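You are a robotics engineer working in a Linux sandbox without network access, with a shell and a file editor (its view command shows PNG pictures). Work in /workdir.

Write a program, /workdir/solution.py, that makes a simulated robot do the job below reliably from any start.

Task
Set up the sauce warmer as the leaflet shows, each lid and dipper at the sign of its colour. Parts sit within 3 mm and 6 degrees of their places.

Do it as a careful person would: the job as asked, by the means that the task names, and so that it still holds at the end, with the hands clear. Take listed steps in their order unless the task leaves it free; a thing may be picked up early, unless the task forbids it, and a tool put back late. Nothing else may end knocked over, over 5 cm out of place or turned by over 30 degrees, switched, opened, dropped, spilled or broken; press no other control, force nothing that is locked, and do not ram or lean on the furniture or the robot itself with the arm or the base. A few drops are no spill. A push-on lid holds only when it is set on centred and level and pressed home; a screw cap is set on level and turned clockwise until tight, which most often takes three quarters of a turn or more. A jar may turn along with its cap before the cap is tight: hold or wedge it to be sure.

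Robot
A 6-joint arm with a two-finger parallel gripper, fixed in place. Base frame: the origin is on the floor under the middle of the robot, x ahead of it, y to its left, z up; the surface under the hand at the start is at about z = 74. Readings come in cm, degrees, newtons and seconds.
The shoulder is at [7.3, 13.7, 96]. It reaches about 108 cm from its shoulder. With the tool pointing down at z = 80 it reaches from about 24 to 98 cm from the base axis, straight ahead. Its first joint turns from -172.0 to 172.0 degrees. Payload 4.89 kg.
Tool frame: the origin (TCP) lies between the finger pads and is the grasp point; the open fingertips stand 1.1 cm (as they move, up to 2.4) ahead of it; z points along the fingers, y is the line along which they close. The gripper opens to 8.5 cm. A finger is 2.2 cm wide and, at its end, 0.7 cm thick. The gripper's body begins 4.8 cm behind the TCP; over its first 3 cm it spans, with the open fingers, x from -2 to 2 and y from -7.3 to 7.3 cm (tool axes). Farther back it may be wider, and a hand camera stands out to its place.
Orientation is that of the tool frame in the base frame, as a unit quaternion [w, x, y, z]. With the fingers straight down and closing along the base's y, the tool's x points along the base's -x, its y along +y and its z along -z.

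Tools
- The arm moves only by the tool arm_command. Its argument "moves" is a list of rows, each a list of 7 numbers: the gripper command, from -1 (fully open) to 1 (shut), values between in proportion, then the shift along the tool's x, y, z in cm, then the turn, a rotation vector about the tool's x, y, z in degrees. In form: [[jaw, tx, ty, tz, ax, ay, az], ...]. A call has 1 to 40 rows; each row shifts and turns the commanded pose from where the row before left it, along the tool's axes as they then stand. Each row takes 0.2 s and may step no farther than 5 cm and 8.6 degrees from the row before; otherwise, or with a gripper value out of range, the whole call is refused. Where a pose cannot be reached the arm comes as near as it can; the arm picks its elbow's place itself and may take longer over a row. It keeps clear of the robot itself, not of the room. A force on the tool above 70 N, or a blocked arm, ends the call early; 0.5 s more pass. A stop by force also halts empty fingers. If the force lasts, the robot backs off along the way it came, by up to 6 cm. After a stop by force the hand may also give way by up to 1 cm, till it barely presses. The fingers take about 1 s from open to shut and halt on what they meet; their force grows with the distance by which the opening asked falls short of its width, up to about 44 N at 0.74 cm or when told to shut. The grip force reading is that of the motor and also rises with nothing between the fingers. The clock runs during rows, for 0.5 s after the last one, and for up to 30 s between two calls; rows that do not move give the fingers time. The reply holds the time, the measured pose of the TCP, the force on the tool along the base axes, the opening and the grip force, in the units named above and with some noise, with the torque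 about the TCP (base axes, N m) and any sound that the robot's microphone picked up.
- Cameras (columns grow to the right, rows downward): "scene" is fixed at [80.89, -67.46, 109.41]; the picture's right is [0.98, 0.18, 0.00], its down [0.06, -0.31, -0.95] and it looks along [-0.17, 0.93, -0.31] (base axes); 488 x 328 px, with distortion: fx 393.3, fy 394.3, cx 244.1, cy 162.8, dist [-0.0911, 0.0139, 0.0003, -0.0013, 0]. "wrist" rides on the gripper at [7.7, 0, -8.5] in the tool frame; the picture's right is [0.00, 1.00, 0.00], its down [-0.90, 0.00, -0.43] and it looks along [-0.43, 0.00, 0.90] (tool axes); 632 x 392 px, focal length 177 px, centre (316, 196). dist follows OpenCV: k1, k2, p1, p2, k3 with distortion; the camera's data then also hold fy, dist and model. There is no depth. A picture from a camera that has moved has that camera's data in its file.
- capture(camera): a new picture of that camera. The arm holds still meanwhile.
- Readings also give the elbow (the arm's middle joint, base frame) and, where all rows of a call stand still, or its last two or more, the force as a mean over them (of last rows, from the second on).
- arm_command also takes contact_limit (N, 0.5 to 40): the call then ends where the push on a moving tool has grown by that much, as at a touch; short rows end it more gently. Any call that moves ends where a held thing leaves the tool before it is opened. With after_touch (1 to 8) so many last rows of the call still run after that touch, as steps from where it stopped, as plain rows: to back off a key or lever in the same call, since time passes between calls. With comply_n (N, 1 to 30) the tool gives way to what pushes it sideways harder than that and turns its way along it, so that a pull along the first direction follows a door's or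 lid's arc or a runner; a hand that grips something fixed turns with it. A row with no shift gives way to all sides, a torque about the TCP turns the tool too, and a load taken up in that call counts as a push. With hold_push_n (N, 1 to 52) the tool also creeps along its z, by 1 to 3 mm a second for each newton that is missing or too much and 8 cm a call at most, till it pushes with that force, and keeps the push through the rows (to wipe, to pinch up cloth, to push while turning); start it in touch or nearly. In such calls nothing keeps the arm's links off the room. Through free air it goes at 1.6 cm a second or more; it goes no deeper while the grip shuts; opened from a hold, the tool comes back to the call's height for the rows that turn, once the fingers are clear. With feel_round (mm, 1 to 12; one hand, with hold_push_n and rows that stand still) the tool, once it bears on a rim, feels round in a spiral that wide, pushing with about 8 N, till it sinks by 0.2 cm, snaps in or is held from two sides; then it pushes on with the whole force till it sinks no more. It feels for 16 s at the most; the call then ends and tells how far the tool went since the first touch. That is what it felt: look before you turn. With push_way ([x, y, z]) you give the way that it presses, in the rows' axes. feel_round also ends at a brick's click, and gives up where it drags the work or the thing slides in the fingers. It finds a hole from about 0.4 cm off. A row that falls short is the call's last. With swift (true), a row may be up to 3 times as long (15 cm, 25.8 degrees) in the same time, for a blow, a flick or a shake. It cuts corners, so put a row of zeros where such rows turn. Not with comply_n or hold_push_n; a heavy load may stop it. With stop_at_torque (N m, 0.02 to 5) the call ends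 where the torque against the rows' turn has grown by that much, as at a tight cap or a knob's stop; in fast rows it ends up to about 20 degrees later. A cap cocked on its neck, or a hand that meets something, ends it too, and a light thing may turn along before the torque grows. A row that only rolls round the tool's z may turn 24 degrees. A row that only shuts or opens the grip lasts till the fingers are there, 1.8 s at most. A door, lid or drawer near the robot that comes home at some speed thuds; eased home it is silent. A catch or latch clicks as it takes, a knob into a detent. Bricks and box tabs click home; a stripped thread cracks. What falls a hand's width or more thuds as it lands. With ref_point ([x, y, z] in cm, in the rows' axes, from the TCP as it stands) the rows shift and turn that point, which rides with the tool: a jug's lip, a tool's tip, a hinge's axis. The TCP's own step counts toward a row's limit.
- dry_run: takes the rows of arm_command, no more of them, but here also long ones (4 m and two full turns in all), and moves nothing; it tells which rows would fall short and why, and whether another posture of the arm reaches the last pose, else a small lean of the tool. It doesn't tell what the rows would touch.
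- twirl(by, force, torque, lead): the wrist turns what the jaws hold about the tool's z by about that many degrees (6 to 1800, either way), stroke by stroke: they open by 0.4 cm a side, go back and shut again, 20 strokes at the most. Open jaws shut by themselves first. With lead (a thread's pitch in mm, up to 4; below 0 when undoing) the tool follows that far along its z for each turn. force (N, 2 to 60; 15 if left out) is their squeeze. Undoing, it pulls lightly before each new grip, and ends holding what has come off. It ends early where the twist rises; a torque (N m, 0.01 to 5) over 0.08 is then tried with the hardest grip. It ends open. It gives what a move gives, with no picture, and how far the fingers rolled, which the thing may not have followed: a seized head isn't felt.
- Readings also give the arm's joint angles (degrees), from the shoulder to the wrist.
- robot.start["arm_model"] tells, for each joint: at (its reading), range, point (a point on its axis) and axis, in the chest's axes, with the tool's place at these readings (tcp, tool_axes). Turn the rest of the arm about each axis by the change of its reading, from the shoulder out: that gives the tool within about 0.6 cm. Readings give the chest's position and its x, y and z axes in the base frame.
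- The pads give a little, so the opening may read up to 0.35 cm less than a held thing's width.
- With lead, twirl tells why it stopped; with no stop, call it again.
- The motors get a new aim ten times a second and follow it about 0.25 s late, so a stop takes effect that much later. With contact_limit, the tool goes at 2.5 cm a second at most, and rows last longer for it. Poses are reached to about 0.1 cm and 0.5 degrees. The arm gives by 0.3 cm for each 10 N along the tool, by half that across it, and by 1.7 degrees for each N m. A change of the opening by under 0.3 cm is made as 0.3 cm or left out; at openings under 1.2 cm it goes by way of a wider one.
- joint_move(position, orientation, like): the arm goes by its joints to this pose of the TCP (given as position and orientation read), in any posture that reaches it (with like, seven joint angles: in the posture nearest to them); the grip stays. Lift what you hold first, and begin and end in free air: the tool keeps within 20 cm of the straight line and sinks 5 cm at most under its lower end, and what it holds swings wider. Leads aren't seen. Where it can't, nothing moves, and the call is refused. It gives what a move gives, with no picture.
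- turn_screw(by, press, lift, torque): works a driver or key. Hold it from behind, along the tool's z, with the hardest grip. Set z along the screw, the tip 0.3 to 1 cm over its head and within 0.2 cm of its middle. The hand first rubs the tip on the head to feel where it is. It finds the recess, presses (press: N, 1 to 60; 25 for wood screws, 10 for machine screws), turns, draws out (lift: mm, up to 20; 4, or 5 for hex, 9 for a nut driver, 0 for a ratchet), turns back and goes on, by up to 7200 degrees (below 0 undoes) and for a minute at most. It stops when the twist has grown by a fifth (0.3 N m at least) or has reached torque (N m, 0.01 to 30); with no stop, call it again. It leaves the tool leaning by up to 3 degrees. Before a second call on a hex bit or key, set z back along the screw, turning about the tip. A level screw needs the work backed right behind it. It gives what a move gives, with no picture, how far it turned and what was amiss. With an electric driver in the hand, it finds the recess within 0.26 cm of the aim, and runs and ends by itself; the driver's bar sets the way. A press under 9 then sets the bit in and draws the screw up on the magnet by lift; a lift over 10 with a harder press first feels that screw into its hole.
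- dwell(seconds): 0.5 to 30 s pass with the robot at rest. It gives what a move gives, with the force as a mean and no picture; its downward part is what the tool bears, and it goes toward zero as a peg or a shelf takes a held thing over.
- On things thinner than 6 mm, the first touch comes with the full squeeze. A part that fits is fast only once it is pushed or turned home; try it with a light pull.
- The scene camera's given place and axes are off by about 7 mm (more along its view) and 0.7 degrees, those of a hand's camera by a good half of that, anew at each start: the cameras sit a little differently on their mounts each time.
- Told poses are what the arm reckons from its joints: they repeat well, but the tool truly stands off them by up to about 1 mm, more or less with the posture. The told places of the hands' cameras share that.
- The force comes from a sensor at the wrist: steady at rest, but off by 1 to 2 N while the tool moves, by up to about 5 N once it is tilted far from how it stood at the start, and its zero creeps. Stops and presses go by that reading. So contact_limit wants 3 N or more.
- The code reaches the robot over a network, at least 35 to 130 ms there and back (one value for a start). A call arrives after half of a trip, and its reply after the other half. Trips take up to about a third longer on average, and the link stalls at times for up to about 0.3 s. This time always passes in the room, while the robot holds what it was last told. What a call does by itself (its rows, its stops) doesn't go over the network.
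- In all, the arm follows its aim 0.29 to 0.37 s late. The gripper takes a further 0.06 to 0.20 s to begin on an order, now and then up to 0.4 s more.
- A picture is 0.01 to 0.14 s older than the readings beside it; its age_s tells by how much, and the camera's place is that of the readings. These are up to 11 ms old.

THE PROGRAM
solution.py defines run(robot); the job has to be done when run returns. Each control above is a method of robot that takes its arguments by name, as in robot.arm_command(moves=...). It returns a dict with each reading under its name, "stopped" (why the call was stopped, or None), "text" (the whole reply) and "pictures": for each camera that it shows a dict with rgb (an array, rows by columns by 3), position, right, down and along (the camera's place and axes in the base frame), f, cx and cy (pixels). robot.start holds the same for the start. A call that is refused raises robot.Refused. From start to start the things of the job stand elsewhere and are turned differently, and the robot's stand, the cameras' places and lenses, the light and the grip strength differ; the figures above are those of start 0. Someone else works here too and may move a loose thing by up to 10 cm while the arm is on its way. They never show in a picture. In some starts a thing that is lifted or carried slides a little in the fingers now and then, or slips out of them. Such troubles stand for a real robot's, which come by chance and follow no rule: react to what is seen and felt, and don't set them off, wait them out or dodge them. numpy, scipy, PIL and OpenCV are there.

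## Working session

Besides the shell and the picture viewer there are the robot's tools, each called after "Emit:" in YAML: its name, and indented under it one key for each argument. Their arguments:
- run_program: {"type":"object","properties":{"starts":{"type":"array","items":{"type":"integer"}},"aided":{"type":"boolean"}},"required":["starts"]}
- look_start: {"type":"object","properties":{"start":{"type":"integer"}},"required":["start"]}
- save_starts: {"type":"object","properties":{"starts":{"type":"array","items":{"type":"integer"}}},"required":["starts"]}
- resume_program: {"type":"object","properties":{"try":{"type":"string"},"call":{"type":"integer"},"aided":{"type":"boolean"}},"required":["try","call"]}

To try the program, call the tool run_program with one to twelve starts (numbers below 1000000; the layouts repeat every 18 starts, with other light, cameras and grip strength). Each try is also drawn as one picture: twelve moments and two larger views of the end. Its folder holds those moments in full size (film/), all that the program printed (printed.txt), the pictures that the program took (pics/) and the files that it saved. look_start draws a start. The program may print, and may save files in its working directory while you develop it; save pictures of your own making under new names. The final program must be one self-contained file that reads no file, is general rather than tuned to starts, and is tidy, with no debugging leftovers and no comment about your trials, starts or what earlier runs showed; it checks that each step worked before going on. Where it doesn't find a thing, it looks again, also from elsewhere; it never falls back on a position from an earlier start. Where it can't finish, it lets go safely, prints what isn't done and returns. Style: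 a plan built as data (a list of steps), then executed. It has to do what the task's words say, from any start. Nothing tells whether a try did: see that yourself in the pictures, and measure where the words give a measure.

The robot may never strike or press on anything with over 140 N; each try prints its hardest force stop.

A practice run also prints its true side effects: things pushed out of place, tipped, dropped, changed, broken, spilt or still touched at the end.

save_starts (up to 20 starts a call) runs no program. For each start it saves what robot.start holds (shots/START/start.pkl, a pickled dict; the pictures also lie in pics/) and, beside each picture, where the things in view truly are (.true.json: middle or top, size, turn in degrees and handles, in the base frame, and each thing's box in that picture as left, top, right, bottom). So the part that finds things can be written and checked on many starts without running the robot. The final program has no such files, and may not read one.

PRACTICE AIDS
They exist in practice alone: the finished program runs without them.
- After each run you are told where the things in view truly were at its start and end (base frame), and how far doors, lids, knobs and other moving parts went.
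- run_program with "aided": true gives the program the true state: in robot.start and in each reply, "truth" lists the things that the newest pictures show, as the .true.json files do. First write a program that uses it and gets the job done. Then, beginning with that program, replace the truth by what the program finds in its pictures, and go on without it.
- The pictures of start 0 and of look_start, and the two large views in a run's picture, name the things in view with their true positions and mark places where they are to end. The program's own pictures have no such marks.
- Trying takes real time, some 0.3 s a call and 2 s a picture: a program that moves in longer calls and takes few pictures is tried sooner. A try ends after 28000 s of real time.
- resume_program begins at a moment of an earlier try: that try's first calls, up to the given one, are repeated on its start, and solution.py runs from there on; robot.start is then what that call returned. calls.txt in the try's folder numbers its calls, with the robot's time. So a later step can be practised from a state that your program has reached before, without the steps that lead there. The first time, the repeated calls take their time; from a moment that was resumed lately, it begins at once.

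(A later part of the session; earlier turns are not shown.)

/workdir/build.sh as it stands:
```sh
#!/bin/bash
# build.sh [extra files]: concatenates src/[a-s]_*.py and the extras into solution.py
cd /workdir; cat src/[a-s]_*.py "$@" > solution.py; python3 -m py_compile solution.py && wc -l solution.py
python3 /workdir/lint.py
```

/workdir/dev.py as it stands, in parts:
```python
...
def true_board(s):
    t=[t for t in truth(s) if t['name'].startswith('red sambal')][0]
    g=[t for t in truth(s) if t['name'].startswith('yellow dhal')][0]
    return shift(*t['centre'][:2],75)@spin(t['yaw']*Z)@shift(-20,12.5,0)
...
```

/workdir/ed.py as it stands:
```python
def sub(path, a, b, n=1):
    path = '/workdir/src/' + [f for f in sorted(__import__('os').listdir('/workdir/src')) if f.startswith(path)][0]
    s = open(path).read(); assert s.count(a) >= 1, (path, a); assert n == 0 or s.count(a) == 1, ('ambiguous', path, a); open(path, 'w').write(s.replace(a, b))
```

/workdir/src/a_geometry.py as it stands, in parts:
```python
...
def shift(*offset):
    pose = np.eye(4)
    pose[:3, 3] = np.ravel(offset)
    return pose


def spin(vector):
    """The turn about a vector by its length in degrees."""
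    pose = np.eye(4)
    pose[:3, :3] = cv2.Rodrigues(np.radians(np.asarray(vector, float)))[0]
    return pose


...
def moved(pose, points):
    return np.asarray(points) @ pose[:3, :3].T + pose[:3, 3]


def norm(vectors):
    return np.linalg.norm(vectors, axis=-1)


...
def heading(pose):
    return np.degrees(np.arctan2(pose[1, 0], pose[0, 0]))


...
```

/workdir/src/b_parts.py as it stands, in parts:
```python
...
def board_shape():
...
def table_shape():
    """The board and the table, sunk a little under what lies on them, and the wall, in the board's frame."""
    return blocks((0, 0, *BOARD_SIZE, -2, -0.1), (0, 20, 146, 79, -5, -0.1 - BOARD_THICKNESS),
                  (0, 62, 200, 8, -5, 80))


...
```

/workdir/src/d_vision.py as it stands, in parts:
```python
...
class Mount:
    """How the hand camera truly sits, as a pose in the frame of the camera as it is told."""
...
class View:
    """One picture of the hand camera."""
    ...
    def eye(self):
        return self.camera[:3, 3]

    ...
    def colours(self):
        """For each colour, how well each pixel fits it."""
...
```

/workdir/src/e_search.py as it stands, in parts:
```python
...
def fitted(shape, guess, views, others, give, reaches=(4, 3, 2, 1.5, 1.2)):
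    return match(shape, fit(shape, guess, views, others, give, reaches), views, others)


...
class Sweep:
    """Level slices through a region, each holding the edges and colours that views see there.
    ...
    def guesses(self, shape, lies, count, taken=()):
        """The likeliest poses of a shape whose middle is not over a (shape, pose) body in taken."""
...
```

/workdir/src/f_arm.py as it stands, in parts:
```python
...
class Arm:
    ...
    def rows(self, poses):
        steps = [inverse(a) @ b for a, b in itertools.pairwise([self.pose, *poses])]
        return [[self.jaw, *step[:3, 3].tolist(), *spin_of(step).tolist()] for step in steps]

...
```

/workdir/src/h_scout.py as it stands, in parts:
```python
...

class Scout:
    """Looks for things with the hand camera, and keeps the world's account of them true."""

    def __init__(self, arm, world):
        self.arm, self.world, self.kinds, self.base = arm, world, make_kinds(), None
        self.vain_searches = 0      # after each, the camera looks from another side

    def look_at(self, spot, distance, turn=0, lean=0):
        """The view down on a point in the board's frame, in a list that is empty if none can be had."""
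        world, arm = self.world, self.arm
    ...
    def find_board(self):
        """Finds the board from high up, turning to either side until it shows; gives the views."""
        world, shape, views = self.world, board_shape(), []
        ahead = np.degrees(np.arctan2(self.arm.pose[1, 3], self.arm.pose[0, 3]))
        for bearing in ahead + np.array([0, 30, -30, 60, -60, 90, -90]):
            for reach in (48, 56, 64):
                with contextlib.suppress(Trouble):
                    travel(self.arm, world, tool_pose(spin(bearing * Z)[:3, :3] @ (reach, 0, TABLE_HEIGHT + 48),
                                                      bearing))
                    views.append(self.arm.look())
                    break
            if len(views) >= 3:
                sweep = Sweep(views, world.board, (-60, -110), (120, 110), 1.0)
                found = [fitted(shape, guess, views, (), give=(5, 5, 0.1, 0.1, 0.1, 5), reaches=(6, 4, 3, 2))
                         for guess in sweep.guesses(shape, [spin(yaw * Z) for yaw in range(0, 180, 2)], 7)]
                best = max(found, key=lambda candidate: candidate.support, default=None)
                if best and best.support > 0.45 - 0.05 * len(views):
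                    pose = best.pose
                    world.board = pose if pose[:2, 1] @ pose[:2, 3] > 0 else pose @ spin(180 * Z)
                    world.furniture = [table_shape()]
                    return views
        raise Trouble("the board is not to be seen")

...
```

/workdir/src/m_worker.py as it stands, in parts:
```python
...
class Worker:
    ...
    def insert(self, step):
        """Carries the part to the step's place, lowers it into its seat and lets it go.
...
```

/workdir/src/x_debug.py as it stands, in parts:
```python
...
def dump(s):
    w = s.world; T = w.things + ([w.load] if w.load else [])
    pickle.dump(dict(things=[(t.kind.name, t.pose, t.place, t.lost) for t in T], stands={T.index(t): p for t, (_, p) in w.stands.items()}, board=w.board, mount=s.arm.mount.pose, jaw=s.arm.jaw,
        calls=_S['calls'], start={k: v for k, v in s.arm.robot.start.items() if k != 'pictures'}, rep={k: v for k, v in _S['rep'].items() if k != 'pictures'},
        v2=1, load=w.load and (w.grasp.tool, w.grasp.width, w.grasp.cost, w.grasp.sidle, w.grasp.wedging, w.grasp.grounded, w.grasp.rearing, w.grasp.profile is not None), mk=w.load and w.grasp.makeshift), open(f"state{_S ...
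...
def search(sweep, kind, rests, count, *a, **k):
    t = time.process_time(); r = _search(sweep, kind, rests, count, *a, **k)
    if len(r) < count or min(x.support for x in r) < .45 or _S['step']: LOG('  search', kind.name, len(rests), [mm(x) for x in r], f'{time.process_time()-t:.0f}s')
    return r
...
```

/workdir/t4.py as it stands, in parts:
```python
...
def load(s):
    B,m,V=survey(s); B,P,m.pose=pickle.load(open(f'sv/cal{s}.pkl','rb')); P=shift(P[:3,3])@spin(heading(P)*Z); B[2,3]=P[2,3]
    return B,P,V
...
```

View /workdir/v/a.png

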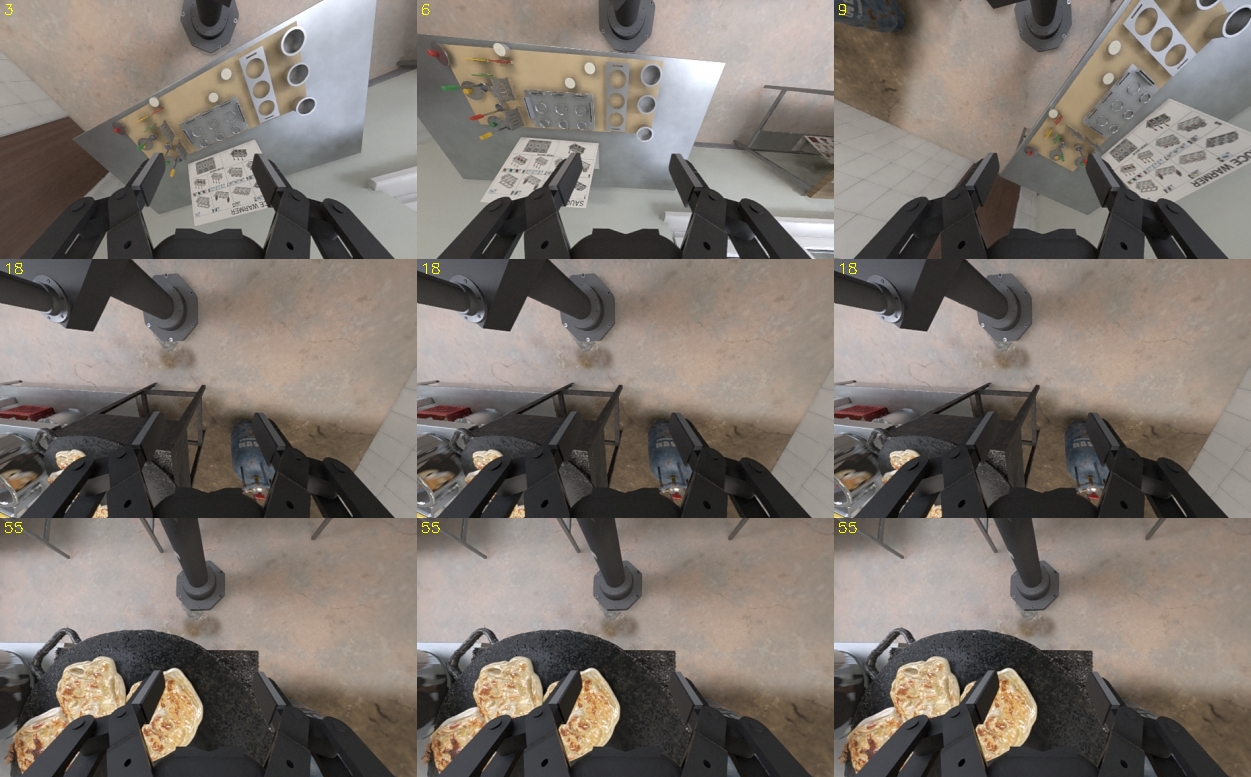

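```bash
cd /workdir && cat src/d_vision.py
```

```text
# ------------------------------------------------------------------------------------ vision

HUES = {"red": (3, 13), "green": (118, 30), "yellow": (45, 7), "wood": (39, 7)}    # middle, half range


def ramp(values, zero, one):
    return np.clip((values - zero) / (one - zero), 0, 1)


def hue_fit(hue, colour, leeway=0):
    middle, half = HUES[colour]
    return ramp(abs(wrapped(hue - middle)) - half - leeway, 5, 0)


def sample(image, pixels):
    """Interpolated values of an image at an array of pixels of shape (n, m, 2)."""
    if not pixels.size:
        return np.zeros(pixels.shape[:2] + image.shape[2:])
    return cv2.remap(image, pixels.astype(np.float32), None, cv2.INTER_LINEAR,
                     borderMode=cv2.BORDER_REPLICATE)


def grain(tones):
    """The way across a picture's edges, as cosine and sine of twice its angle; both are 0 off the edges."""
    dx, dy = (cv2.Sobel(tones, -1, *order, scale=1 / 8) for order in ((1, 0), (0, 1)))
    xx, yy, xy = (np.einsum("ijk,ijk->ij", a, b) for a, b in ((dx, dx), (dy, dy), (dx, dy)))
    return (xx - yy) / (xx + yy + 0.003), 2 * xy / (xx + yy + 0.003)


class Mount:
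    """How the hand camera truly sits, as a pose in the frame of the camera as it is told."""

    def __init__(self):
        self.pose = np.eye(4)


class View:
    """One picture of the hand camera."""

    def __init__(self, picture, opening, mount):
        self.rgb, self.mount = picture["rgb"], mount
        self.focal, self.centre = picture["f"], np.array([picture["cx"], picture["cy"]]) - 0.5
        self.told = shift(picture["position"])
        axes = np.c_[picture["right"], picture["down"], picture["along"]]
        self.told[:3, :3] = Rotation.from_matrix(axes).as_matrix()
        self.free = self.mask_gripper(opening)
        self.carried = []       # the (shape, pose) in the fingers, which hides things in this view alone

    def mask_gripper(self, opening):
        mask = np.zeros(self.rgb.shape[:2], np.uint8)
        to_camera = inverse(CAMERA_IN_TOOL @ self.mount.pose)
        for outline, half in finger_blocks(opening):
            corners = moved(to_camera, [(x, y, z) for y, z in outline for x in (-half, half)])
            pixels = corners[:, :2] / np.maximum(corners[:, 2:], 0.5) * self.focal + self.centre
            cv2.fillConvexPoly(mask, cv2.convexHull(np.int32(pixels.round())), 1)
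        mask[[0, -1]] = mask[:, [0, -1]] = 1
        return ndimage.distance_transform_edt(mask == 0).astype(np.float32)

    @property
    def camera(self):
        return self.told @ self.mount.pose

    @property
    def eye(self):
        return self.camera[:3, 3]

    def tones(self):
        """The picture, smoothed, with edges in shade about as strong as edges in light."""
        smooth = cv2.GaussianBlur(self.rgb.astype(np.float32), (0, 0), 0.55)
        return np.log(smooth + 0.25 * np.median(smooth))

    def grain(self):
        return cv2.GaussianBlur(np.dstack(grain(self.tones)) * (self.free > 3)[..., None], (0, 0), 1.2)

    @property
    def hsv(self):
        """Hue, saturation and brightness, without the cast that shows on the grey gripper.

        What is overexposed is left as it is.
        """
        gripper = self.rgb[ndimage.binary_erosion(self.free == 0, iterations=8)].mean(0)
        balanced = np.float32(self.rgb / 255 * (gripper[1] / gripper) ** ramp(self.rgb / 255, 1, 0.85))
        return cv2.cvtColor(cv2.GaussianBlur(balanced, (0, 0), 0.7), cv2.COLOR_RGB2HSV)

    def colours(self):
        """For each colour, how well each pixel fits it."""
        hue, strength, light = cv2.split(self.hsv)

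        def hued(colour, *strengths):
            return hue_fit(hue, colour) * ramp(strength, *strengths) * ramp(light, 0.06, 0.12)
        grey = ramp(strength, 0.27, 0.17)
        return {"red": hued("red", 0.42, 0.55), "green": hued("green", 0.22, 0.35),
                "yellow": hued("yellow", 0.52, 0.64), "wood": hued("wood", 0.18, 0.26),
                "grey": grey, "white": grey * ramp(light / np.median(light), 0.9, 1.25)}

    def tinge(self, colour):
        """How well each pixel fits a colour that may be washed out by gloss."""
        hue, strength, _ = cv2.split(self.hsv)
        return hue_fit(hue, colour, leeway=7) * ramp(strength, 0.12, 0.22)

    def project(self, points):
        """Pixels and depths of points."""
        local = moved(inverse(self.camera), points)
        depth = np.maximum(local[..., 2], 0.01)
        return local[..., :2] / depth[..., None] * self.focal + self.centre, depth

    def directions(self, points, tangents):
        """The pixels of edge points, and the ways along and across their edges in the picture."""
        pixels = self.project(points)[0]
        along = unit(self.project(points + 0.05 * tangents)[0] - pixels)
        return pixels, along, np.c_[-along[:, 1], along[:, 0]]

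    def shows(self, pixels, margin=0):
        """Which pixels lie in the picture and off the gripper."""
        column = np.clip(pixels[..., 0].round(), 0, self.free.shape[1] - 1).astype(int)
        row = np.clip(pixels[..., 1].round(), 0, self.free.shape[0] - 1).astype(int)
        return self.free[row, column] > margin

    def sees(self, points, bodies):
        """Which points are in the picture and not behind any of the (shape, pose) bodies."""
        seen, eye = self.shows(self.project(points)[0]), self.eye
        ways = unit(points - eye)
        for shape, pose in [*bodies, *self.carried]:
            to_body = moved(pose, shape.middle) - eye
            near = seen & (norm(np.cross(ways, to_body)) < shape.radius)
            if near.any():
                to_shape = inverse(pose)
                seen[near] = ~shape.hides(moved(to_shape, points[near]), moved(to_shape, eye))
        return seen

    def edges_of(self, shape, pose, others):
        """The visible edge points of a shape and their tangents, in the shape's frame."""
        points, tangents = shape.edges_from(moved(inverse(pose), self.eye))
        placed, turned = moved(pose, points), tangents @ pose[:3, :3].T
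        pixels, _, across = self.directions(placed, turned)
        keep = norm(np.cross(unit(placed - self.eye), turned)) > 0.25
        keep &= self.shows(pixels + 3 * across) & self.shows(pixels - 3 * across)
        keep[keep] = self.sees(placed[keep], [(shape, pose), *others])
        _, apart = np.unique(pixels[keep] // 1.5 @ (1, 1000), return_index=True)
        return points[keep][apart], tangents[keep][apart]

    def measure(self, points, tangents, reach):
        """Looks across modelled edges for the picture's edges, as far as reach pixels.

        Gives for each point the offset found in pixels, how clear the edge is (0 to 1), and how
        fast the point's pixel crosses the edge when the point shifts along the base axes.
        """
        (pixels, along, across), depth = self.directions(points, tangents), self.project(points)[1]
        steps = np.arange(-round(2 * reach) - 2, round(2 * reach) + 3) / 2
        lines = pixels[:, None] + steps[:, None] * across[:, None]
        before, middle, after = (sample(self.tones, lines + side * along[:, None])
                                 for side in (-1.2, 0, 1.2))
        profile = (before + middle + after) / 3
        slope = norm(profile[:, 2:] - profile[:, :-2])
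        drift = norm(after - before)[:, 1:-1] / 2.4
        steps = steps[1:-1]
        peak = (slope[:, 1:-1] >= slope[:, 2:]) & (slope[:, 1:-1] > slope[:, :-2])
        clear = ramp(slope, 0.02, 0.1) * ramp(drift / (slope + 1e-6), 0.55, 0.25)
        merit = peak * (clear * np.sqrt(slope) * np.exp(-(steps / reach) ** 2))[:, 1:-1]
        rows, best = np.arange(len(points)), merit.argmax(1) + 1
        a, b, c = (slope[rows, best + k] for k in (-1, 0, 1))
        offset = steps[best] + 0.25 * np.clip((a - c) / np.minimum(a - 2 * b + c, -1e-9), -1, 1)
        rate = np.c_[across * self.focal, -(across * (pixels - self.centre)).sum(1)] / depth[:, None]
        return offset, clear[rows, best] * (merit.max(1) > 0), rate @ self.camera[:3, :3].T


def edge_equations(view, pose, pivot, edges, reach):
    """Weighted equations for a small shift and turn of a shape about a point of its own, from one view."""
    points = moved(pose, edges[0])
    offset, clear, rate = view.measure(points, edges[1] @ pose[:3, :3].T, reach)
    weight = np.sqrt(clear / (1 + (offset / (0.4 * reach)) ** 2))
    rate = rate * weight[:, None]
    arms = points - moved(pose, pivot)
    return np.c_[rate, np.radians(np.cross(arms, rate))], offset * weight, points
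```

```bash
cd /workdir && grep -n "class Sweep" -A135 src/e_search.py && grep -n "class Match" -A60 src/*.py | grep -v x_debug | cut -d- -f3- | head -80; grep -n "def true_board" -A8 dev.py; ls runs/063_start94/pics | head -8; cat runs/063_start94/pics/001_wrist.json 2>/dev/null | head -c 600
```

```text
167:class Sweep:
168-    """Level slices through a region, each holding the edges and colours that views see there.
169-
170-    Only what truly lies in a slice falls on the same cells from all views, so sliding a shape's
171-    level edges over the slices finds it without a first guess.
172-    """
173-
174-    def __init__(self, views, frame, low, high, cell=0.25):
175-        self.views, self.frame, self.cell = views, frame, cell
176-        x, y = np.meshgrid(*[np.arange(a, b, cell) for a, b in zip(low, high)])
177-        self.grid, self.slices = np.dstack([x, y, 0 * x]), {}
178-
179-    def slice(self, level):
180-        if level not in self.slices:
181-            points = np.float32(moved(self.frame, self.grid + 2 * level * self.cell * Z))
182-            sums, weights = {}, 0.03
183-            for view in self.views:
184-                pixels, _ = view.project(points)
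185-                ways = points - view.eye
186-                nearness = 120 * self.cell * ways[..., 2] / (ways ** 2).sum(-1)
187-                weight = np.float32(view.shows(pixels, 4) * np.square(nearness ** 2))
188-                layers = {name: sample(image, pixels) for name, image in view.colours.items()}
189-                layers["cos"], layers["sin"] = grain(sample(view.tones, pixels))
190-                for name, layer in layers.items():
191-                    sums[name] = sums.get(name, 0) + layer * weight
192-                weights += weight
193-            self.slices[level] = {name: cv2.GaussianBlur(layer / weights, (0, 0), 0.6)
194-                                  for name, layer in sums.items()}
195-        return self.slices[level]
196-
197-    def gather(self, name, points, weights, window):
198-        """For each cell of a window, the weighted mean of a layer at points laid out from it."""
199-        (top, bottom), (left, right) = window
200-        total = np.zeros((bottom - top, right - left), np.float32)
201-        cells = np.rint(points / self.cell / (1, 1, 2)).astype(int)
202-        for (x, y, level), weight in zip(cells.tolist(), weights.tolist()):
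203-            row, column = max(top + y, 0), max(left + x, 0)
204-            part = self.slice(level)[name][row:max(bottom + y, 0), column:max(right + x, 0)]
205-            if part.size:
206-                covered = total[row - top - y:, column - left - x:][:len(part), :part.shape[1]]
207-                cv2.scaleAdd(part, weight, covered, covered)
208-        return total / len(points)
209-
210-    def score(self, shape, lie, allowed):
211-        """The score at each allowed cell for a shape that lies in a given way over it."""
212-        whole = [(0, size) for size in allowed.shape]
213-        score = allowed * np.min([self.gather(colour, patch, np.ones(len(patch)), whole)
214-                                  for colour, patch in shape.colours_at(lie).items()], axis=0)
215-        score *= score > 0.2
216-        if score.any():
217-            window = [(cells.min(), cells.max() + 1) for cells in np.nonzero(score)]
218-            eye = moved(inverse(lie), 500 * Z)
219-            points, tangents = shape.edges_from(eye)
220-            tangents = tangents @ lie[:3, :3].T
221-            keep = np.flatnonzero((abs(tangents[:, 2]) < 0.7) & ~shape.hides(points, eye))
222-            keep = keep[::len(keep) // 200 + 1]
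223-            points, doubled = moved(lie, points[keep]), 2 * np.arctan2(tangents[keep, 1], tangents[keep, 0])
224-            score[tuple(slice(*span) for span in window)] *= (
225-                0.15 - self.gather("cos", points, np.cos(doubled), window)
226-                - self.gather("sin", points, np.sin(doubled), window))
227-        return score
228-
229-    def guesses(self, shape, lies, count, taken=()):
230-        """The likeliest poses of a shape whose middle is not over a (shape, pose) body in taken."""
231-        allowed = np.ones(self.grid.shape[:2], bool)
232-        for body, pose in taken:
233-            local = moved(inverse(pose) @ self.frame, self.grid)
234-            if abs(pose[2, 2]) > 0.7:
235-                allowed &= ((local < body.bounds[0]) | (local > body.bounds[1]))[..., :2].any(-1)
236-        best, which = np.zeros(allowed.shape, np.float32), np.zeros(allowed.shape, int)
237-        for index, lie in enumerate(lies):
238-            score = self.score(shape, lie, allowed)
239-            which[score > best] = index
240-            best = np.maximum(best, score)
241-        rows, columns = np.nonzero((best == ndimage.maximum_filter(best, 7)) & (best > 0.04))
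242-        around = cv2.dilate(best, np.uint8(abs(np.hypot(*np.mgrid[-5:6, -5:6]) - 4.5) < 0.6))
243-        order = np.argsort((0.85 * around - best)[rows, columns])[:count]       # peaks before ridges
244-        return [self.frame @ shift(self.grid[row, column]) @ lies[which[row, column]]
245-                for row, column in zip(rows[order], columns[order])]
246-
247-    def spots(self, colour):
248-        """The points at which several views agree on seeing a colour, the surest first."""
249-        ballots = [np.float32((view.free > 0) * (1.5 * view.colours[colour] - 0.5)) for view in self.views]
250-        points = [moved(self.frame, self.grid + z * Z) for z in np.arange(-1.5, 20, 2 * self.cell)]
251-        votes = ndimage.gaussian_filter([sum(sample(ballot, view.project(level)[0])
252-                                             for ballot, view in zip(ballots, self.views)) for level in points], 1)
253-        lumps, count = ndimage.label(votes > np.maximum(1.1, 0.8 * ndimage.maximum_filter(votes, (7, 15, 15))))
254-        order = np.argsort(-ndimage.maximum(votes, lumps, np.arange(1, count + 1))) + 1 if count else []
255-        return [moved(self.frame, self.grid[0, 0] + (0, 0, -1.5) + self.cell * np.array([column, row, 2 * level]))
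256-                for level, row, column in ndimage.center_of_mass(votes, lumps, order)]
257-
258-
259-def agreement(views, points, tangents):
260-    """For each row of edge points, how well views bear out that edges run through them."""
261-    total = np.zeros(len(points))
262-    for view, start in itertools.product(views, range(0, len(points), 600)):
263-        rows = slice(start, start + 600)
264-        pixels = view.project(points[rows])[0]
265-        x, y = np.moveaxis(unit(view.project(points[rows] + 0.05 * tangents[rows])[0] - pixels), -1, 0)
266-        cos, sin = np.moveaxis(sample(view.grain, pixels), -1, 0)
267-        total[rows] += (cos * (y * y - x * x) - sin * 2 * x * y).mean(1)
268-    return total
269-
270-
271-def likeliest(shape, poses, views, count):
272-    """Of an array of poses, the few that views bear out best, all different and none deep in the table."""
273-    some = slice(None, None, len(shape.points) // 70 + 1)
274-    points = shape.points[some] @ poses[:, :3, :3].swapaxes(1, 2) + poses[:, None, :3, 3]
275-    above = points[..., 2].min(1) > TABLE_HEIGHT - 1
276-    poses, points = poses[above], points[above]
277-    scores = agreement(views, points, shape.tangents[some] @ poses[:, :3, :3].swapaxes(1, 2))
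278-    for _ in range(count if above.any() else 0):
279-        best = scores.argmax()
280-        scores[norm(points[:, ::8] - points[best, ::8]).max(1) < 1.5] = -np.inf
281-        yield poses[best]
282-
283-
284-def poses_about(shape, spot, views):
285-    """The likeliest poses, turned any way, of a shape whose dyed block lies at a spot."""
286-    step = 40 / norm(shape.points - shape.dyed[1]).max()
287-    angles = [(yaw, tilt, roll - yaw) for tilt in np.arange(step / 2, 180, step) for roll in range(0, 360, 30)
288-              for yaw in np.arange(0, 360, step / np.sin(np.radians(tilt)))]
289-    poses = np.tile(shift(spot), (len(angles), 1, 1))
290-    poses[:, :3, :3] = Rotation.from_euler("ZXZ", angles, degrees=True).as_matrix()
291-    return likeliest(shape, poses @ shift(-shape.dyed[1]), sorted(views, key=lambda view: norm(view.eye - spot))[:5], 8)
292-
293-
294-def long_edges(views, near):
295-    """The ends of long straight edges that views agree on, within 25 cm of a point; the surest first."""
296-    heights, found = np.mgrid[0:22:0.4, 0:22:0.4].reshape(2, -1).T + TABLE_HEIGHT, []
297-    parts = np.linspace(0, 1, 12)[:, None]
298-    for view in views:
299-        grey = cv2.normalize(view.tones.sum(2), None, 0, 255, cv2.NORM_MINMAX, cv2.CV_8U)
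300-        for segment in cv2.createLineSegmentDetector().detect(grey)[0].reshape(-1, 2, 2):
301-            if norm(segment[1] - segment[0]) > 50 and view.shows(segment.mean(0), 3):
302-                rays = np.c_[(segment - view.centre) / view.focal, (1, 1)] @ view.camera[:3, :3].T
src/e_search.py:30:class Match:
    """How well pictures bear out a shape at a pose: its edges and its colours, each from 0 to 1."""
    pose: np.ndarray
    edges: float
    colours: float
    shown: float        # how much of it the pictures would show, all added up

    @property
    def support(self):
        return self.edges * self.colours

    @property
    def merit(self):
        return self.support * self.shown ** 0.2


def match(shape, pose, views, others=()):
    met, count, agreed = 0.0, 0, collections.defaultdict(list)
    for view in views:
        points, tangents = view.edges_of(shape, pose, others)
        if len(points):
            offset, clear, _ = view.measure(moved(pose, points), tangents @ pose[:3, :3].T, 1.5)
            met += (clear * ramp(abs(offset), 1.4, 0.6)).sum()
            count += len(points)
        for colour, patch in shape.colours_at(pose).items():
            patch = patch[view.sees(patch, others)]
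            if len(patch):
                agreed[colour] += list(sample(view.colours[colour], view.project(patch)[0][None])[0])
    coloured = min((np.mean(values) for values in agreed.values()), default=1.0)
    return Match(pose, met / (count + 10), ramp(coloured, 0.15, 0.65), count / len(shape.points))


def fitted(shape, guess, views, others, give, reaches=(4, 3, 2, 1.5, 1.2)):
    return match(shape, fit(shape, guess, views, others, give, reaches), views, others)


class Glance:
    """A view of a part in the fingers. Its methods take and give the part's pose in the tool's frame.

    One view tells little about distance. But between the pads a part all but only slides straight
    up or down, under its weight or a push, and turns about the closing line.
    """

    def __init__(self, shape, view, tool, others):
        self.shape, self.view, self.tool, self.others = shape, view, tool, others
        self.plumb = spin(np.degrees(np.arctan2(-tool[2, 0], -tool[2, 2])) * Y)[:3, :3]     # its z is down
        self.tinge = view.tinge(shape.dyed[0]) if shape.dyed else None

    def match(self, held):
        return match(self.shape, self.tool @ held, [self.view], self.others)

    def fit(self, held, give, reaches=(2, 1.5, 1.2)):
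        return inverse(self.tool) @ fit(self.shape, self.tool @ held, [self.view], self.others, give, reaches,
                                        self.tool[:3, :3] @ self.plumb, inverse(held)[:3, 3])

    def cover(self, held):
        """The pixels that the part's dyed block would cover, each as a vote by its colour.

        A face that is seen at a flat angle is a mirror: it need not show the colour at all.
        """
        if not self.shape.dyed:
12:def true_board(s):
13-    t=[t for t in truth(s) if t['name'].startswith('red sambal')][0]
14-    g=[t for t in truth(s) if t['name'].startswith('yellow dhal')][0]
15-    return shift(*t['centre'][:2],75)@spin(t['yaw']*Z)@shift(-20,12.5,0)
16-def overlay(v,bodies,s=4,pad=12,size=None,crop=True):
17-    uv=np.vstack([v.project(moved(pose,v.edges_of(shape,pose,[])[0]))[0] for shape,pose in bodies])
18-    if crop and len(uv): l,t_=np.maximum(uv.min(0)-pad,0).astype(int); r,b=(uv.max(0)+pad).astype(int)
19-    else: l=t_=0; r=b=1000
20-    im=v.rgb[t_:b,l:r,::-1]
000_scene.json
000_scene.png
000_wrist.json
000_wrist.png
003_wrist.json
003_wrist.png
007_wrist.json
007_wrist.png
```

```bash
cd /workdir && ./build.sh >/dev/null && head -11 dev.py && cat runs/063_start94/pics/003_wrist.json | tr -d ' \n' | head -c 500; echo; grep -n "class World" -A22 src/g_world.py; cat > t91.py <<'E'
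# board finder offline on the first views of all runs
import glob,json,sys,re,time,pickle
from dev import *
from PIL import Image
def first_views(d,n=3):
    F=sorted((f for f in glob.glob(d+'pics/*_wrist.png') if '/000_' not in f),key=lambda f:int(f.split('/')[-1].split('_')[0]))[:n]; V=[]
    for f in F:
        p=json.load(open(f[:-3]+'json')); p['rgb']=np.array(Image.open(f).convert('RGB')); V.append(View(p,8.5,Mount()))
    return V
def dirs():
    D={}
    for d in sorted(glob.glob('runs/0*_start*/')):
        s=int(d.split('start')[1][:-1])
        if int(d[5:8])>=33 and int(d[5:8]) not in (55,57,60,61,62) and len(glob.glob(d+'pics/*png'))>8:
            V=first_views(d,1)
            if V and V[0].eye[2]>125: D[s]=d
    return D
def off(pose,s):
    T=true_board(s%18); return round(min(norm(moved(pose@spin(a*Z),[(44,17,0),(-44,-17,0)])-moved(T,[(44,17,0),(-44,-17,0)])).max() for a in (0,180)),1)
if __name__=='__main__':
    shape=board_shape()
    for s in map(int,sys.argv[1:]):
        views=first_views(dirs()[s]); sweep=Sweep(views,shift(0,0,75),(-60,-110),(120,110),1.0)
        G=sweep.guesses(shape,[spin(yaw*Z) for yaw in range(0,180,2)],7)
        for g in G+[true_board(s%18)]:
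            m=fitted(shape,g,views,(),give=(5,5,.1,.1,.1,5),reaches=(6,4,3,2)); print(s,g[:2,3].round(),off(g,s),off(m.pose,s),f'e{m.edges:.2f} c{m.colours:.2f} s{m.shown:.2f}')
        ims=[np.hstack([v.rgb[...,::-1],np.dstack([np.uint8(255*v.colours[c]) for c in ('grey','wood','wood')])]) for v in views]
        cv2.imwrite('v/a.png',cv2.resize(np.vstack(ims),None,fx=.7,fy=.7,interpolation=cv2.INTER_AREA))
E
python3 t91.py 76 94
```

```text
import glob,pickle,sys,json,time
for f in sorted(glob.glob('/workdir/src/[a-s]_*.py')): exec(compile(open(f).read(),f,'exec'))
np.set_printoptions(precision=2,suppress=True,linewidth=160)
def loadpic(base):
    j=json.load(open(base+'.json')); j['rgb']=cv2.imread(base+'.png')[:,:,::-1].copy(); return j
def truth(s):
    T=[]
    for c in ('scene','wrist'):
        for t in json.load(open(f'/workdir/shots/{s%18}/pics/000_{c}.true.json'))['things']:
            if not any(u['centre']==t['centre'] for u in T): T.append(t)
    return T
{"position":[38.2,13.03,130.63],"right":[-0.3198,0.9475,-0.001],"down":[0.8553,0.2892,0.43],"along":[0.4077,0.1366,-0.9029],"f":176.9,"cx":316.0,"cy":196.0,"age_s":0.023}
80:class World:
81-    """What stands where, and the grasps and routes that keep clear of it."""
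82-
83-    def __init__(self, links):
84-        self.links, self.things, self.stands = links, [], {}
85-        self.board = shift(0, 0, TABLE_HEIGHT + BOARD_THICKNESS)
86-        self.furniture = []
87-        self.load = self.grasp = None       # the thing in the hand, which is not among the things
88-        self.shunned = []                   # tool poses at which the present step has failed
89-        self.pedestal = blocks((0, 0, 34, 27, 0, 80), (6, 0, 17, 17, 80, 104))
90-
91-    def bodies(self, *but):
92-        return ([(thing.kind.shape, thing.pose) for thing in self.things if thing not in but and not thing.lost]
93-                + [stand for thing, stand in self.stands.items() if not (thing.lost and thing.kind.name == "leaflet")])
94-
95-    def obstacles(self, *but):
96-        """All that the hand could hit; the robot's own pedestal comes last."""
97-        return [*self.bodies(*but), *((shape, self.board) for shape in self.furniture),
98-                (self.pedestal, np.eye(4))]
99-
100-    def room_at(self, point):
101-        """How far a point is from the nearest thing."""
102-        return clearance(np.array([[*point, 0]]), self.bodies())
76 [56. 19.] 0.8 0.8 e0.65 c0.89 s2.37
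76 [71.  3.] 22.8 22.7 e0.52 c0.62 s2.37
76 [65.  9.] 14.3 12.9 e0.54 c0.70 s2.43
76 [38. 36.] 24.5 23.5 e0.56 c0.62 s2.01
76 [48. 27.] 12.0 12.1 e0.47 c0.75 s2.18
76 [76. -2.] 30.5 30.2 e0.29 c0.47 s2.39
76 [ 18. -91.] 122.3 121.1 e0.13 c0.84 s1.12
76 [55. 19.] 0.0 0.8 e0.65 c0.89 s2.37
94 [55. 19.] 0.5 1.0 e0.42 c0.87 s2.70
94 [71.  2.] 23.5 22.7 e0.28 c0.61 s2.63
94 [37. 36.] 25.3 26.2 e0.34 c0.52 s2.52
94 [65.  9.] 14.3 13.9 e0.31 c0.68 s2.73
94 [47. 27.] 12.6 12.9 e0.29 c0.67 s2.64
94 [  9. -66.] 98.1 98.8 e0.36 c1.00 s0.36
94 [48.  5.] 26.8 27.2 e0.12 c0.52 s2.29
94 [55. 19.] 0.0 1.0 e0.42 c0.87 s2.70
```

View /workdir/v/a.png

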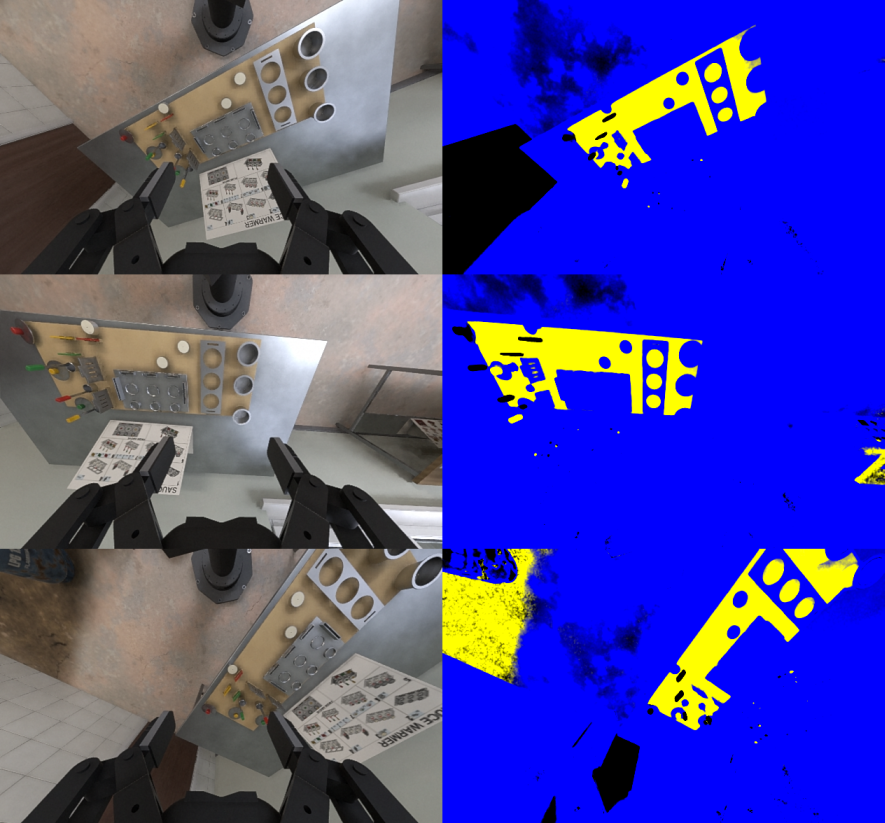

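```bash
cd /workdir && cat > t92.py <<'E'
from t91 import *
from multiprocessing import Pool
cv2.setNumThreads(1)
def one(a):
    s,d=a; shape=board_shape(); views=first_views(d); sweep=Sweep(views,shift(0,0,75),(-60,-110),(120,110),1.0)
    G=sweep.guesses(shape,[spin(yaw*Z) for yaw in range(0,180,2)],7)
    M=[fitted(shape,g,views,(),give=(5,5,.1,.1,.1,5),reaches=(6,4,3,2)) for g in G]
    return s,[(off(m.pose,s),m.edges,m.colours,m.shown,m.pose) for m in M]
if __name__=='__main__':
    R=dict(Pool(2).map(one,sorted(dirs().items()))); pickle.dump(R,open('boards.pkl','wb'))
E
OMP_NUM_THREADS=1 OPENBLAS_NUM_THREADS=1 timeout 570 python3 t92.py; python3 - <<'E'
import pickle,numpy as np
R=pickle.load(open('/workdir/boards.pkl','rb')); print(len(R)); rows=[]
for s,M in R.items():
    T=[m for m in M if m[0]<3]; F=[m for m in M if m[0]>=3]
    if not T: print('no true',s); continue
    t=max(T,key=lambda m:m[1]*m[2]); me=lambda m:m[1]*m[2]*m[3]**.2; f=max(F,key=me)
    rows.append((me(t)/me(f),s,M.index(t) if False else [i for i,m in enumerate(M) if m is t][0],*t[:4],*f[:4]))
rows.sort()
for r in rows[:14]: print(np.round(r,2).tolist())
a=np.array(rows); print('true support pct',np.percentile(a[:,4]*a[:,5],[0,5,25,50]).round(2),'shown min',a[:,6].min().round(2),'rank',np.bincount(a[:,2].astype(int)))
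far=sorted([(round(m[1]*m[2],2),s,m[0],round(m[3],2)) for s,M in R.items() for m in M if m[0]>45])[::-1]; print(far[:14])
E
```

```text
89
no true 84
[1.21, 26.0, 0.0, 0.9, 0.59, 0.92, 2.01, 5.6, 0.53, 0.86, 1.92]
[1.22, 33.0, 0.0, 0.7, 0.69, 0.91, 2.21, 8.3, 0.59, 0.88, 2.07]
[1.28, 50.0, 0.0, 0.7, 0.6, 0.86, 2.73, 8.5, 0.51, 0.8, 2.61]
[1.28, 87.0, 0.0, 0.4, 0.66, 0.87, 2.49, 5.5, 0.54, 0.84, 2.39]
[1.3, 44.0, 0.0, 1.4, 0.46, 0.78, 2.31, 14.5, 0.42, 0.68, 2.02]
[1.32, 85.0, 0.0, 0.3, 0.64, 0.91, 2.13, 8.9, 0.51, 0.88, 2.01]
[1.33, 38.0, 0.0, 1.1, 0.46, 0.8, 2.55, 11.7, 0.43, 0.65, 2.49]
[1.35, 9.0, 0.0, 0.7, 0.55, 0.84, 2.32, 24.6, 0.57, 0.63, 1.87]
[1.35, 90.0, 0.0, 1.1, 0.67, 0.89, 2.46, 13.6, 0.61, 0.74, 2.15]
[1.36, 72.0, 0.0, 1.1, 0.7, 0.89, 2.31, 14.1, 0.62, 0.76, 2.05]
[1.36, 6.0, 0.0, 0.6, 0.68, 0.92, 2.18, 16.9, 0.62, 0.76, 1.91]
[1.37, 29.0, 0.0, 1.0, 0.65, 0.9, 2.2, 12.7, 0.56, 0.78, 1.99]
[1.37, 63.0, 0.0, 0.8, 0.53, 1.0, 2.02, 12.0, 0.47, 0.81, 2.13]
[1.39, 47.0, 0.0, 1.0, 0.55, 0.95, 1.99, 12.3, 0.47, 0.78, 2.21]
true support pct [0.34 0.38 0.51 0.55] shown min 1.99 rank [86  1  1]
[(np.float64(0.44), 22, np.float64(187.2), 0.45), (np.float64(0.43), 8, np.float64(98.2), 0.38), (np.float64(0.42), 88, np.float64(182.2), 0.45), (np.float64(0.39), 46, np.float64(96.0), 0.43), (np.float64(0.39), 15, np.float64(97.4), 0.35), (np.float64(0.37), 34, np.float64(90.0), 0.41), (np.float64(0.36), 94, np.float64(98.8), 0.36), (np.float64(0.36), 93, np.float64(192.9), 0.69), (np.float64(0.36), 64, np.float64(93.2), 0.35), (np.float64(0.35), 55, np.float64(96.4), 0.45), (np.float64(0.35), 35, np.float64(102.1), 0.34), (np.float64(0.35), 30, np.float64(191.7), 0.42), (np.float64(0.34), 91, np.float64(94.9), 0.46), (np.float64(0.34), 39, np.float64(101.6), 0.35)]
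```

```bash
cd /workdir && python3 t91.py 84 && grep "board" runs/063_start84/log.txt | cut -c1-150 && python3 - <<'E'
import sys; sys.path.insert(0,'/workdir')
from t91 import *
import re
print(true_board(84%18)[:3,3], heading(true_board(84%18)))
out=[]
for s,d in dirs().items():
    try: m=re.search(r'board \[(.*?)\] (\S+) mount',open(d+'log.txt').read())
    except: continue
    if m: out.append((off(shift(*map(float,m[1].split()))@spin(float(m[2])*Z),s),s))
print(sorted(out)[::-1][:8],len(out))
E
```

```text
84 [69. 15.] 23.0 22.8 e0.47 c0.59 s2.49
84 [56. 28.] 4.1 3.9 e0.47 c0.79 s2.53
84 [62. 22.] 12.5 12.9 e0.49 c0.67 s2.50
84 [36. 47.] 23.6 22.8 e0.50 c0.60 s2.12
84 [22. 62.] 44.7 44.5 e0.29 c0.38 s1.80
84 [45. 39.] 11.6 12.5 e0.44 c0.70 s2.31
84 [  8. -67.] 112.0 110.6 e0.22 c0.77 s0.80
84 [53. 30.] 0.0 0.9 e0.56 c0.83 s2.48
[51] board [54.86 28.34 75.26] -44.3 mount [-0.61  0.11 -0.23] [ 0.21  0.34 -0.13] base [57.43 34.92 75.26] [ 0. -0.  0.]
[52.6  30.28 75.  ] -44.0
[(np.float64(25.4), 43), (np.float64(13.5), 40), (np.float64(3.1), 84), (np.float64(0.7), 80), (np.float64(0.6), 44), (np.float64(0.6), 26), (np.float64(0.6), 15), (np.float64(0.6), 8)] 77
```

```bash
cd /workdir && python3 - <<'E'
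from ed import sub
sub('h_', '''        """Finds the board from high up, turning to either side until it shows; gives the views."""
        world, shape, views = self.world, board_shape(), []
''', '''        """Finds the board from high up, turning to either side until it shows; gives the views."""
        world, views = self.world, []
''')
sub('h_', '''            if len(views) >= 3:
                sweep = Sweep(views, world.board, (-60, -110), (120, 110), 1.0)
                found = [fitted(shape, guess, views, (), give=(5, 5, 0.1, 0.1, 0.1, 5), reaches=(6, 4, 3, 2))
                         for guess in sweep.guesses(shape, [spin(yaw * Z) for yaw in range(0, 180, 2)], 7)]
                best = max(found, key=lambda candidate: candidate.support, default=None)
                if best and best.support > 0.45 - 0.05 * len(views):
                    pose = best.pose
                    world.board = pose if pose[:2, 1] @ pose[:2, 3] > 0 else pose @ spin(180 * Z)
                    world.furniture = [table_shape()]
                    return views
''', '''            best = likeliest_board(views, world.board) if len(views) >= 3 else None
            if best and best.support > 0.45 - 0.05 * len(views):
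                world.board = best.pose if best.pose[:2, 1] @ best.pose[:2, 3] > 0 else best.pose @ spin(180 * Z)
                world.furniture = [table_shape()]
                return views
''')
sub('h_', '''class Scout:
''', '''def likeliest_board(views, level):
    """The best match for the board among those that the views show whole, or None."""
    shape = board_shape()

    def best_of(guesses):
        found = [fitted(shape, guess, views, (), give=(5, 5, 0.1, 0.1, 0.1, 5), reaches=(6, 4, 3, 2))
                 for guess in guesses]
        return max((one for one in found if one.shown > 1.2), key=lambda one: one.support, default=None)
    sweep = Sweep(views, level, (-60, -110), (120, 110), 1.0)
    best = best_of(sweep.guesses(shape, [spin(yaw * Z) for yaw in range(0, 180, 2)], 7))
    return best and best_of(best.pose @ shift(x * X) for x in range(-15, 16, 3))


class Scout:
''')
E
cat > t93.py <<'E'
from t91 import *
from multiprocessing import Pool
cv2.setNumThreads(1)
def one(a):
    s,d=a; m=likeliest_board(first_views(d),shift(0,0,75)); return off(m.pose,s),round(m.support,2),round(m.shown,2),s
if __name__=='__main__':
    R=np.array(Pool(2).map(one,sorted(dirs().items()))); print(len(R),'worst off',R[np.argsort(-R[:,0])[:4]].tolist(),'least support',R[np.argsort(R[:,1])[:5]].tolist())
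    B=pickle.load(open('boards.pkl','rb')); print('far, whole:',sorted([(round(float(m[1]*m[2]),2),s,float(m[0])) for s,M in B.items() for m in M if m[0]>45 and m[3]>1.2])[::-1][:5])
E
OMP_NUM_THREADS=1 OPENBLAS_NUM_THREADS=1 timeout 570 python3 t93.py
```

```text
89 worst off [[1.9, 0.45, 2.29, 41.0], [1.7, 0.42, 2.66, 92.0], [1.5, 0.38, 2.31, 44.0], [1.4, 0.52, 2.27, 53.0]] least support [[1.3, 0.34, 2.76, 51.0], [0.9, 0.37, 2.62, 70.0], [1.5, 0.38, 2.31, 44.0], [1.2, 0.38, 2.55, 38.0], [1.0, 0.38, 2.7, 94.0]]
far, whole: [(0.3, 43, 91.6), (0.27, 65, 88.7), (0.27, 52, 87.8), (0.19, 79, 92.1), (0.19, 37, 80.5)]
```

```bash
cd /workdir && python3 - <<'E'
from ed import sub
sub('h_', '''    """The best match for the board among those that the views show whole, or None."""
    shape = board_shape()

    def best_of(guesses):
        found = [fitted(shape, guess, views, (), give=(5, 5, 0.1, 0.1, 0.1, 5), reaches=(6, 4, 3, 2))
                 for guess in guesses]
        return max((one for one in found if one.shown > 1.2), key=lambda one: one.support, default=None)
    sweep = Sweep(views, level, (-60, -110), (120, 110), 1.0)
    best = best_of(sweep.guesses(shape, [spin(yaw * Z) for yaw in range(0, 180, 2)], 7))
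    return best and best_of(best.pose @ shift(x * X) for x in range(-15, 16, 3))
''', '''    """A score and the board's likeliest pose. What shows less than twice over may be a patch of the floor."""
    shape = board_shape()

    def best_of(guesses):
        found = [fitted(shape, guess, views, (), give=(5, 5, 0.1, 0.1, 0.1, 5), reaches=(6, 4, 3, 2))
                 for guess in guesses]
        return max(((one.support * min(one.shown / 2, 1), one.pose) for one in found),
                   key=lambda scored: scored[0], default=(0, level))
    sweep = Sweep(views, level, (-60, -110), (120, 110), 1.0)
    _, pose = best_of(sweep.guesses(shape, [spin(yaw * Z) for yaw in range(0, 180, 2)], 7))
    return best_of(pose @ shift(x * X) for x in range(-15, 16, 3))
''')
sub('h_', '''            best = likeliest_board(views, world.board) if len(views) >= 3 else None
            if best and best.support > 0.45 - 0.05 * len(views):
                world.board = best.pose if best.pose[:2, 1] @ best.pose[:2, 3] > 0 else best.pose @ spin(180 * Z)
                world.furniture = [table_shape()]
                return views
''', '''            if len(views) >= 3:
                score, pose = likeliest_board(views, world.board)
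                if score > 0.45 - 0.05 * len(views):
                    world.board = pose if pose[:2, 1] @ pose[:2, 3] > 0 else pose @ spin(180 * Z)
                    world.furniture = [table_shape()]
                    return views
''')
E
sed -i 's/m=likeliest_board(first_views(d),shift(0,0,75)); return off(m.pose,s),round(m.support,2),round(m.shown,2),s/sc,p=likeliest_board(first_views(d),shift(0,0,75)); return off(p,s),round(sc,2),s/; s/round(float(m\[1\]\*m\[2\]),2)/round(float(m[1]*m[2]*min(m[3]\/2,1)),2)/; s/ and m\[3\]>1.2//' t93.py && OMP_NUM_THREADS=1 OPENBLAS_NUM_THREADS=1 timeout 570 python3 t93.py; grep -h "search\|^\[.*board" runs/059*/log.txt runs/063*/log.txt | awk -F'[][]' '$2<62' | grep search | cut -c1-120 | sort | uniq | head -30
```

```text
89 worst off [[1.9, 0.45, 41.0], [1.7, 0.42, 92.0], [1.5, 0.38, 44.0], [1.4, 0.52, 53.0]] least support [[1.3, 0.34, 51.0], [0.9, 0.37, 70.0], [1.5, 0.38, 44.0], [1.2, 0.38, 38.0], [1.0, 0.38, 94.0]]
far, whole: [(0.22, 43, 91.6), (0.21, 65, 88.7), (0.19, 52, 87.8), (0.16, 35, 55.2), (0.14, 79, 92.1)]
[51]   search green dipper 2 ['e0.36 c1.0 s2.8'] 4s
[51]   search green dipper 2 ['e0.43 c1.0 s2.6'] 3s
[51]   search green dipper 2 ['e0.44 c1.0 s2.8'] 3s
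[51]   search green lid 3 ['e0.45 c1.0 s2.7'] 3s
[51]   search yellow dipper 2 ['e0.40 c1.0 s3.0'] 3s
[51]   search yellow dipper 2 [] 2s
[51]   search yellow dipper 2 [] 3s
[51]   search yellow dipper 2 [] 4s
[51]   search yellow dipper 2 [] 5s
[51]   search yellow dipper 20 ['e0.41 c1.0 s2.6'] 22s
[52]   search yellow dipper 2 [] 2s
[59]   search green dipper 2 ['e0.38 c1.0 s2.6'] 3s
[59]   search green dipper 2 ['e0.44 c1.0 s2.8'] 3s
[59]   search green sign 1 ['e0.48 c0.9 s1.5'] 1s
[59]   search red dipper 2 ['e0.37 c1.0 s3.2'] 4s
[59]   search yellow dipper 2 [] 2s
[59]   search yellow dipper 20 ['e0.40 c0.9 s2.5'] 27s
```

```bash
cd /workdir && ./build.sh && rm -rf src_bak_064 && cp -r src src_bak_064 && ./build.sh src/x_debug.py
```

```text
2374 solution.py
long lines: []
2544 solution.py
long lines: []
```

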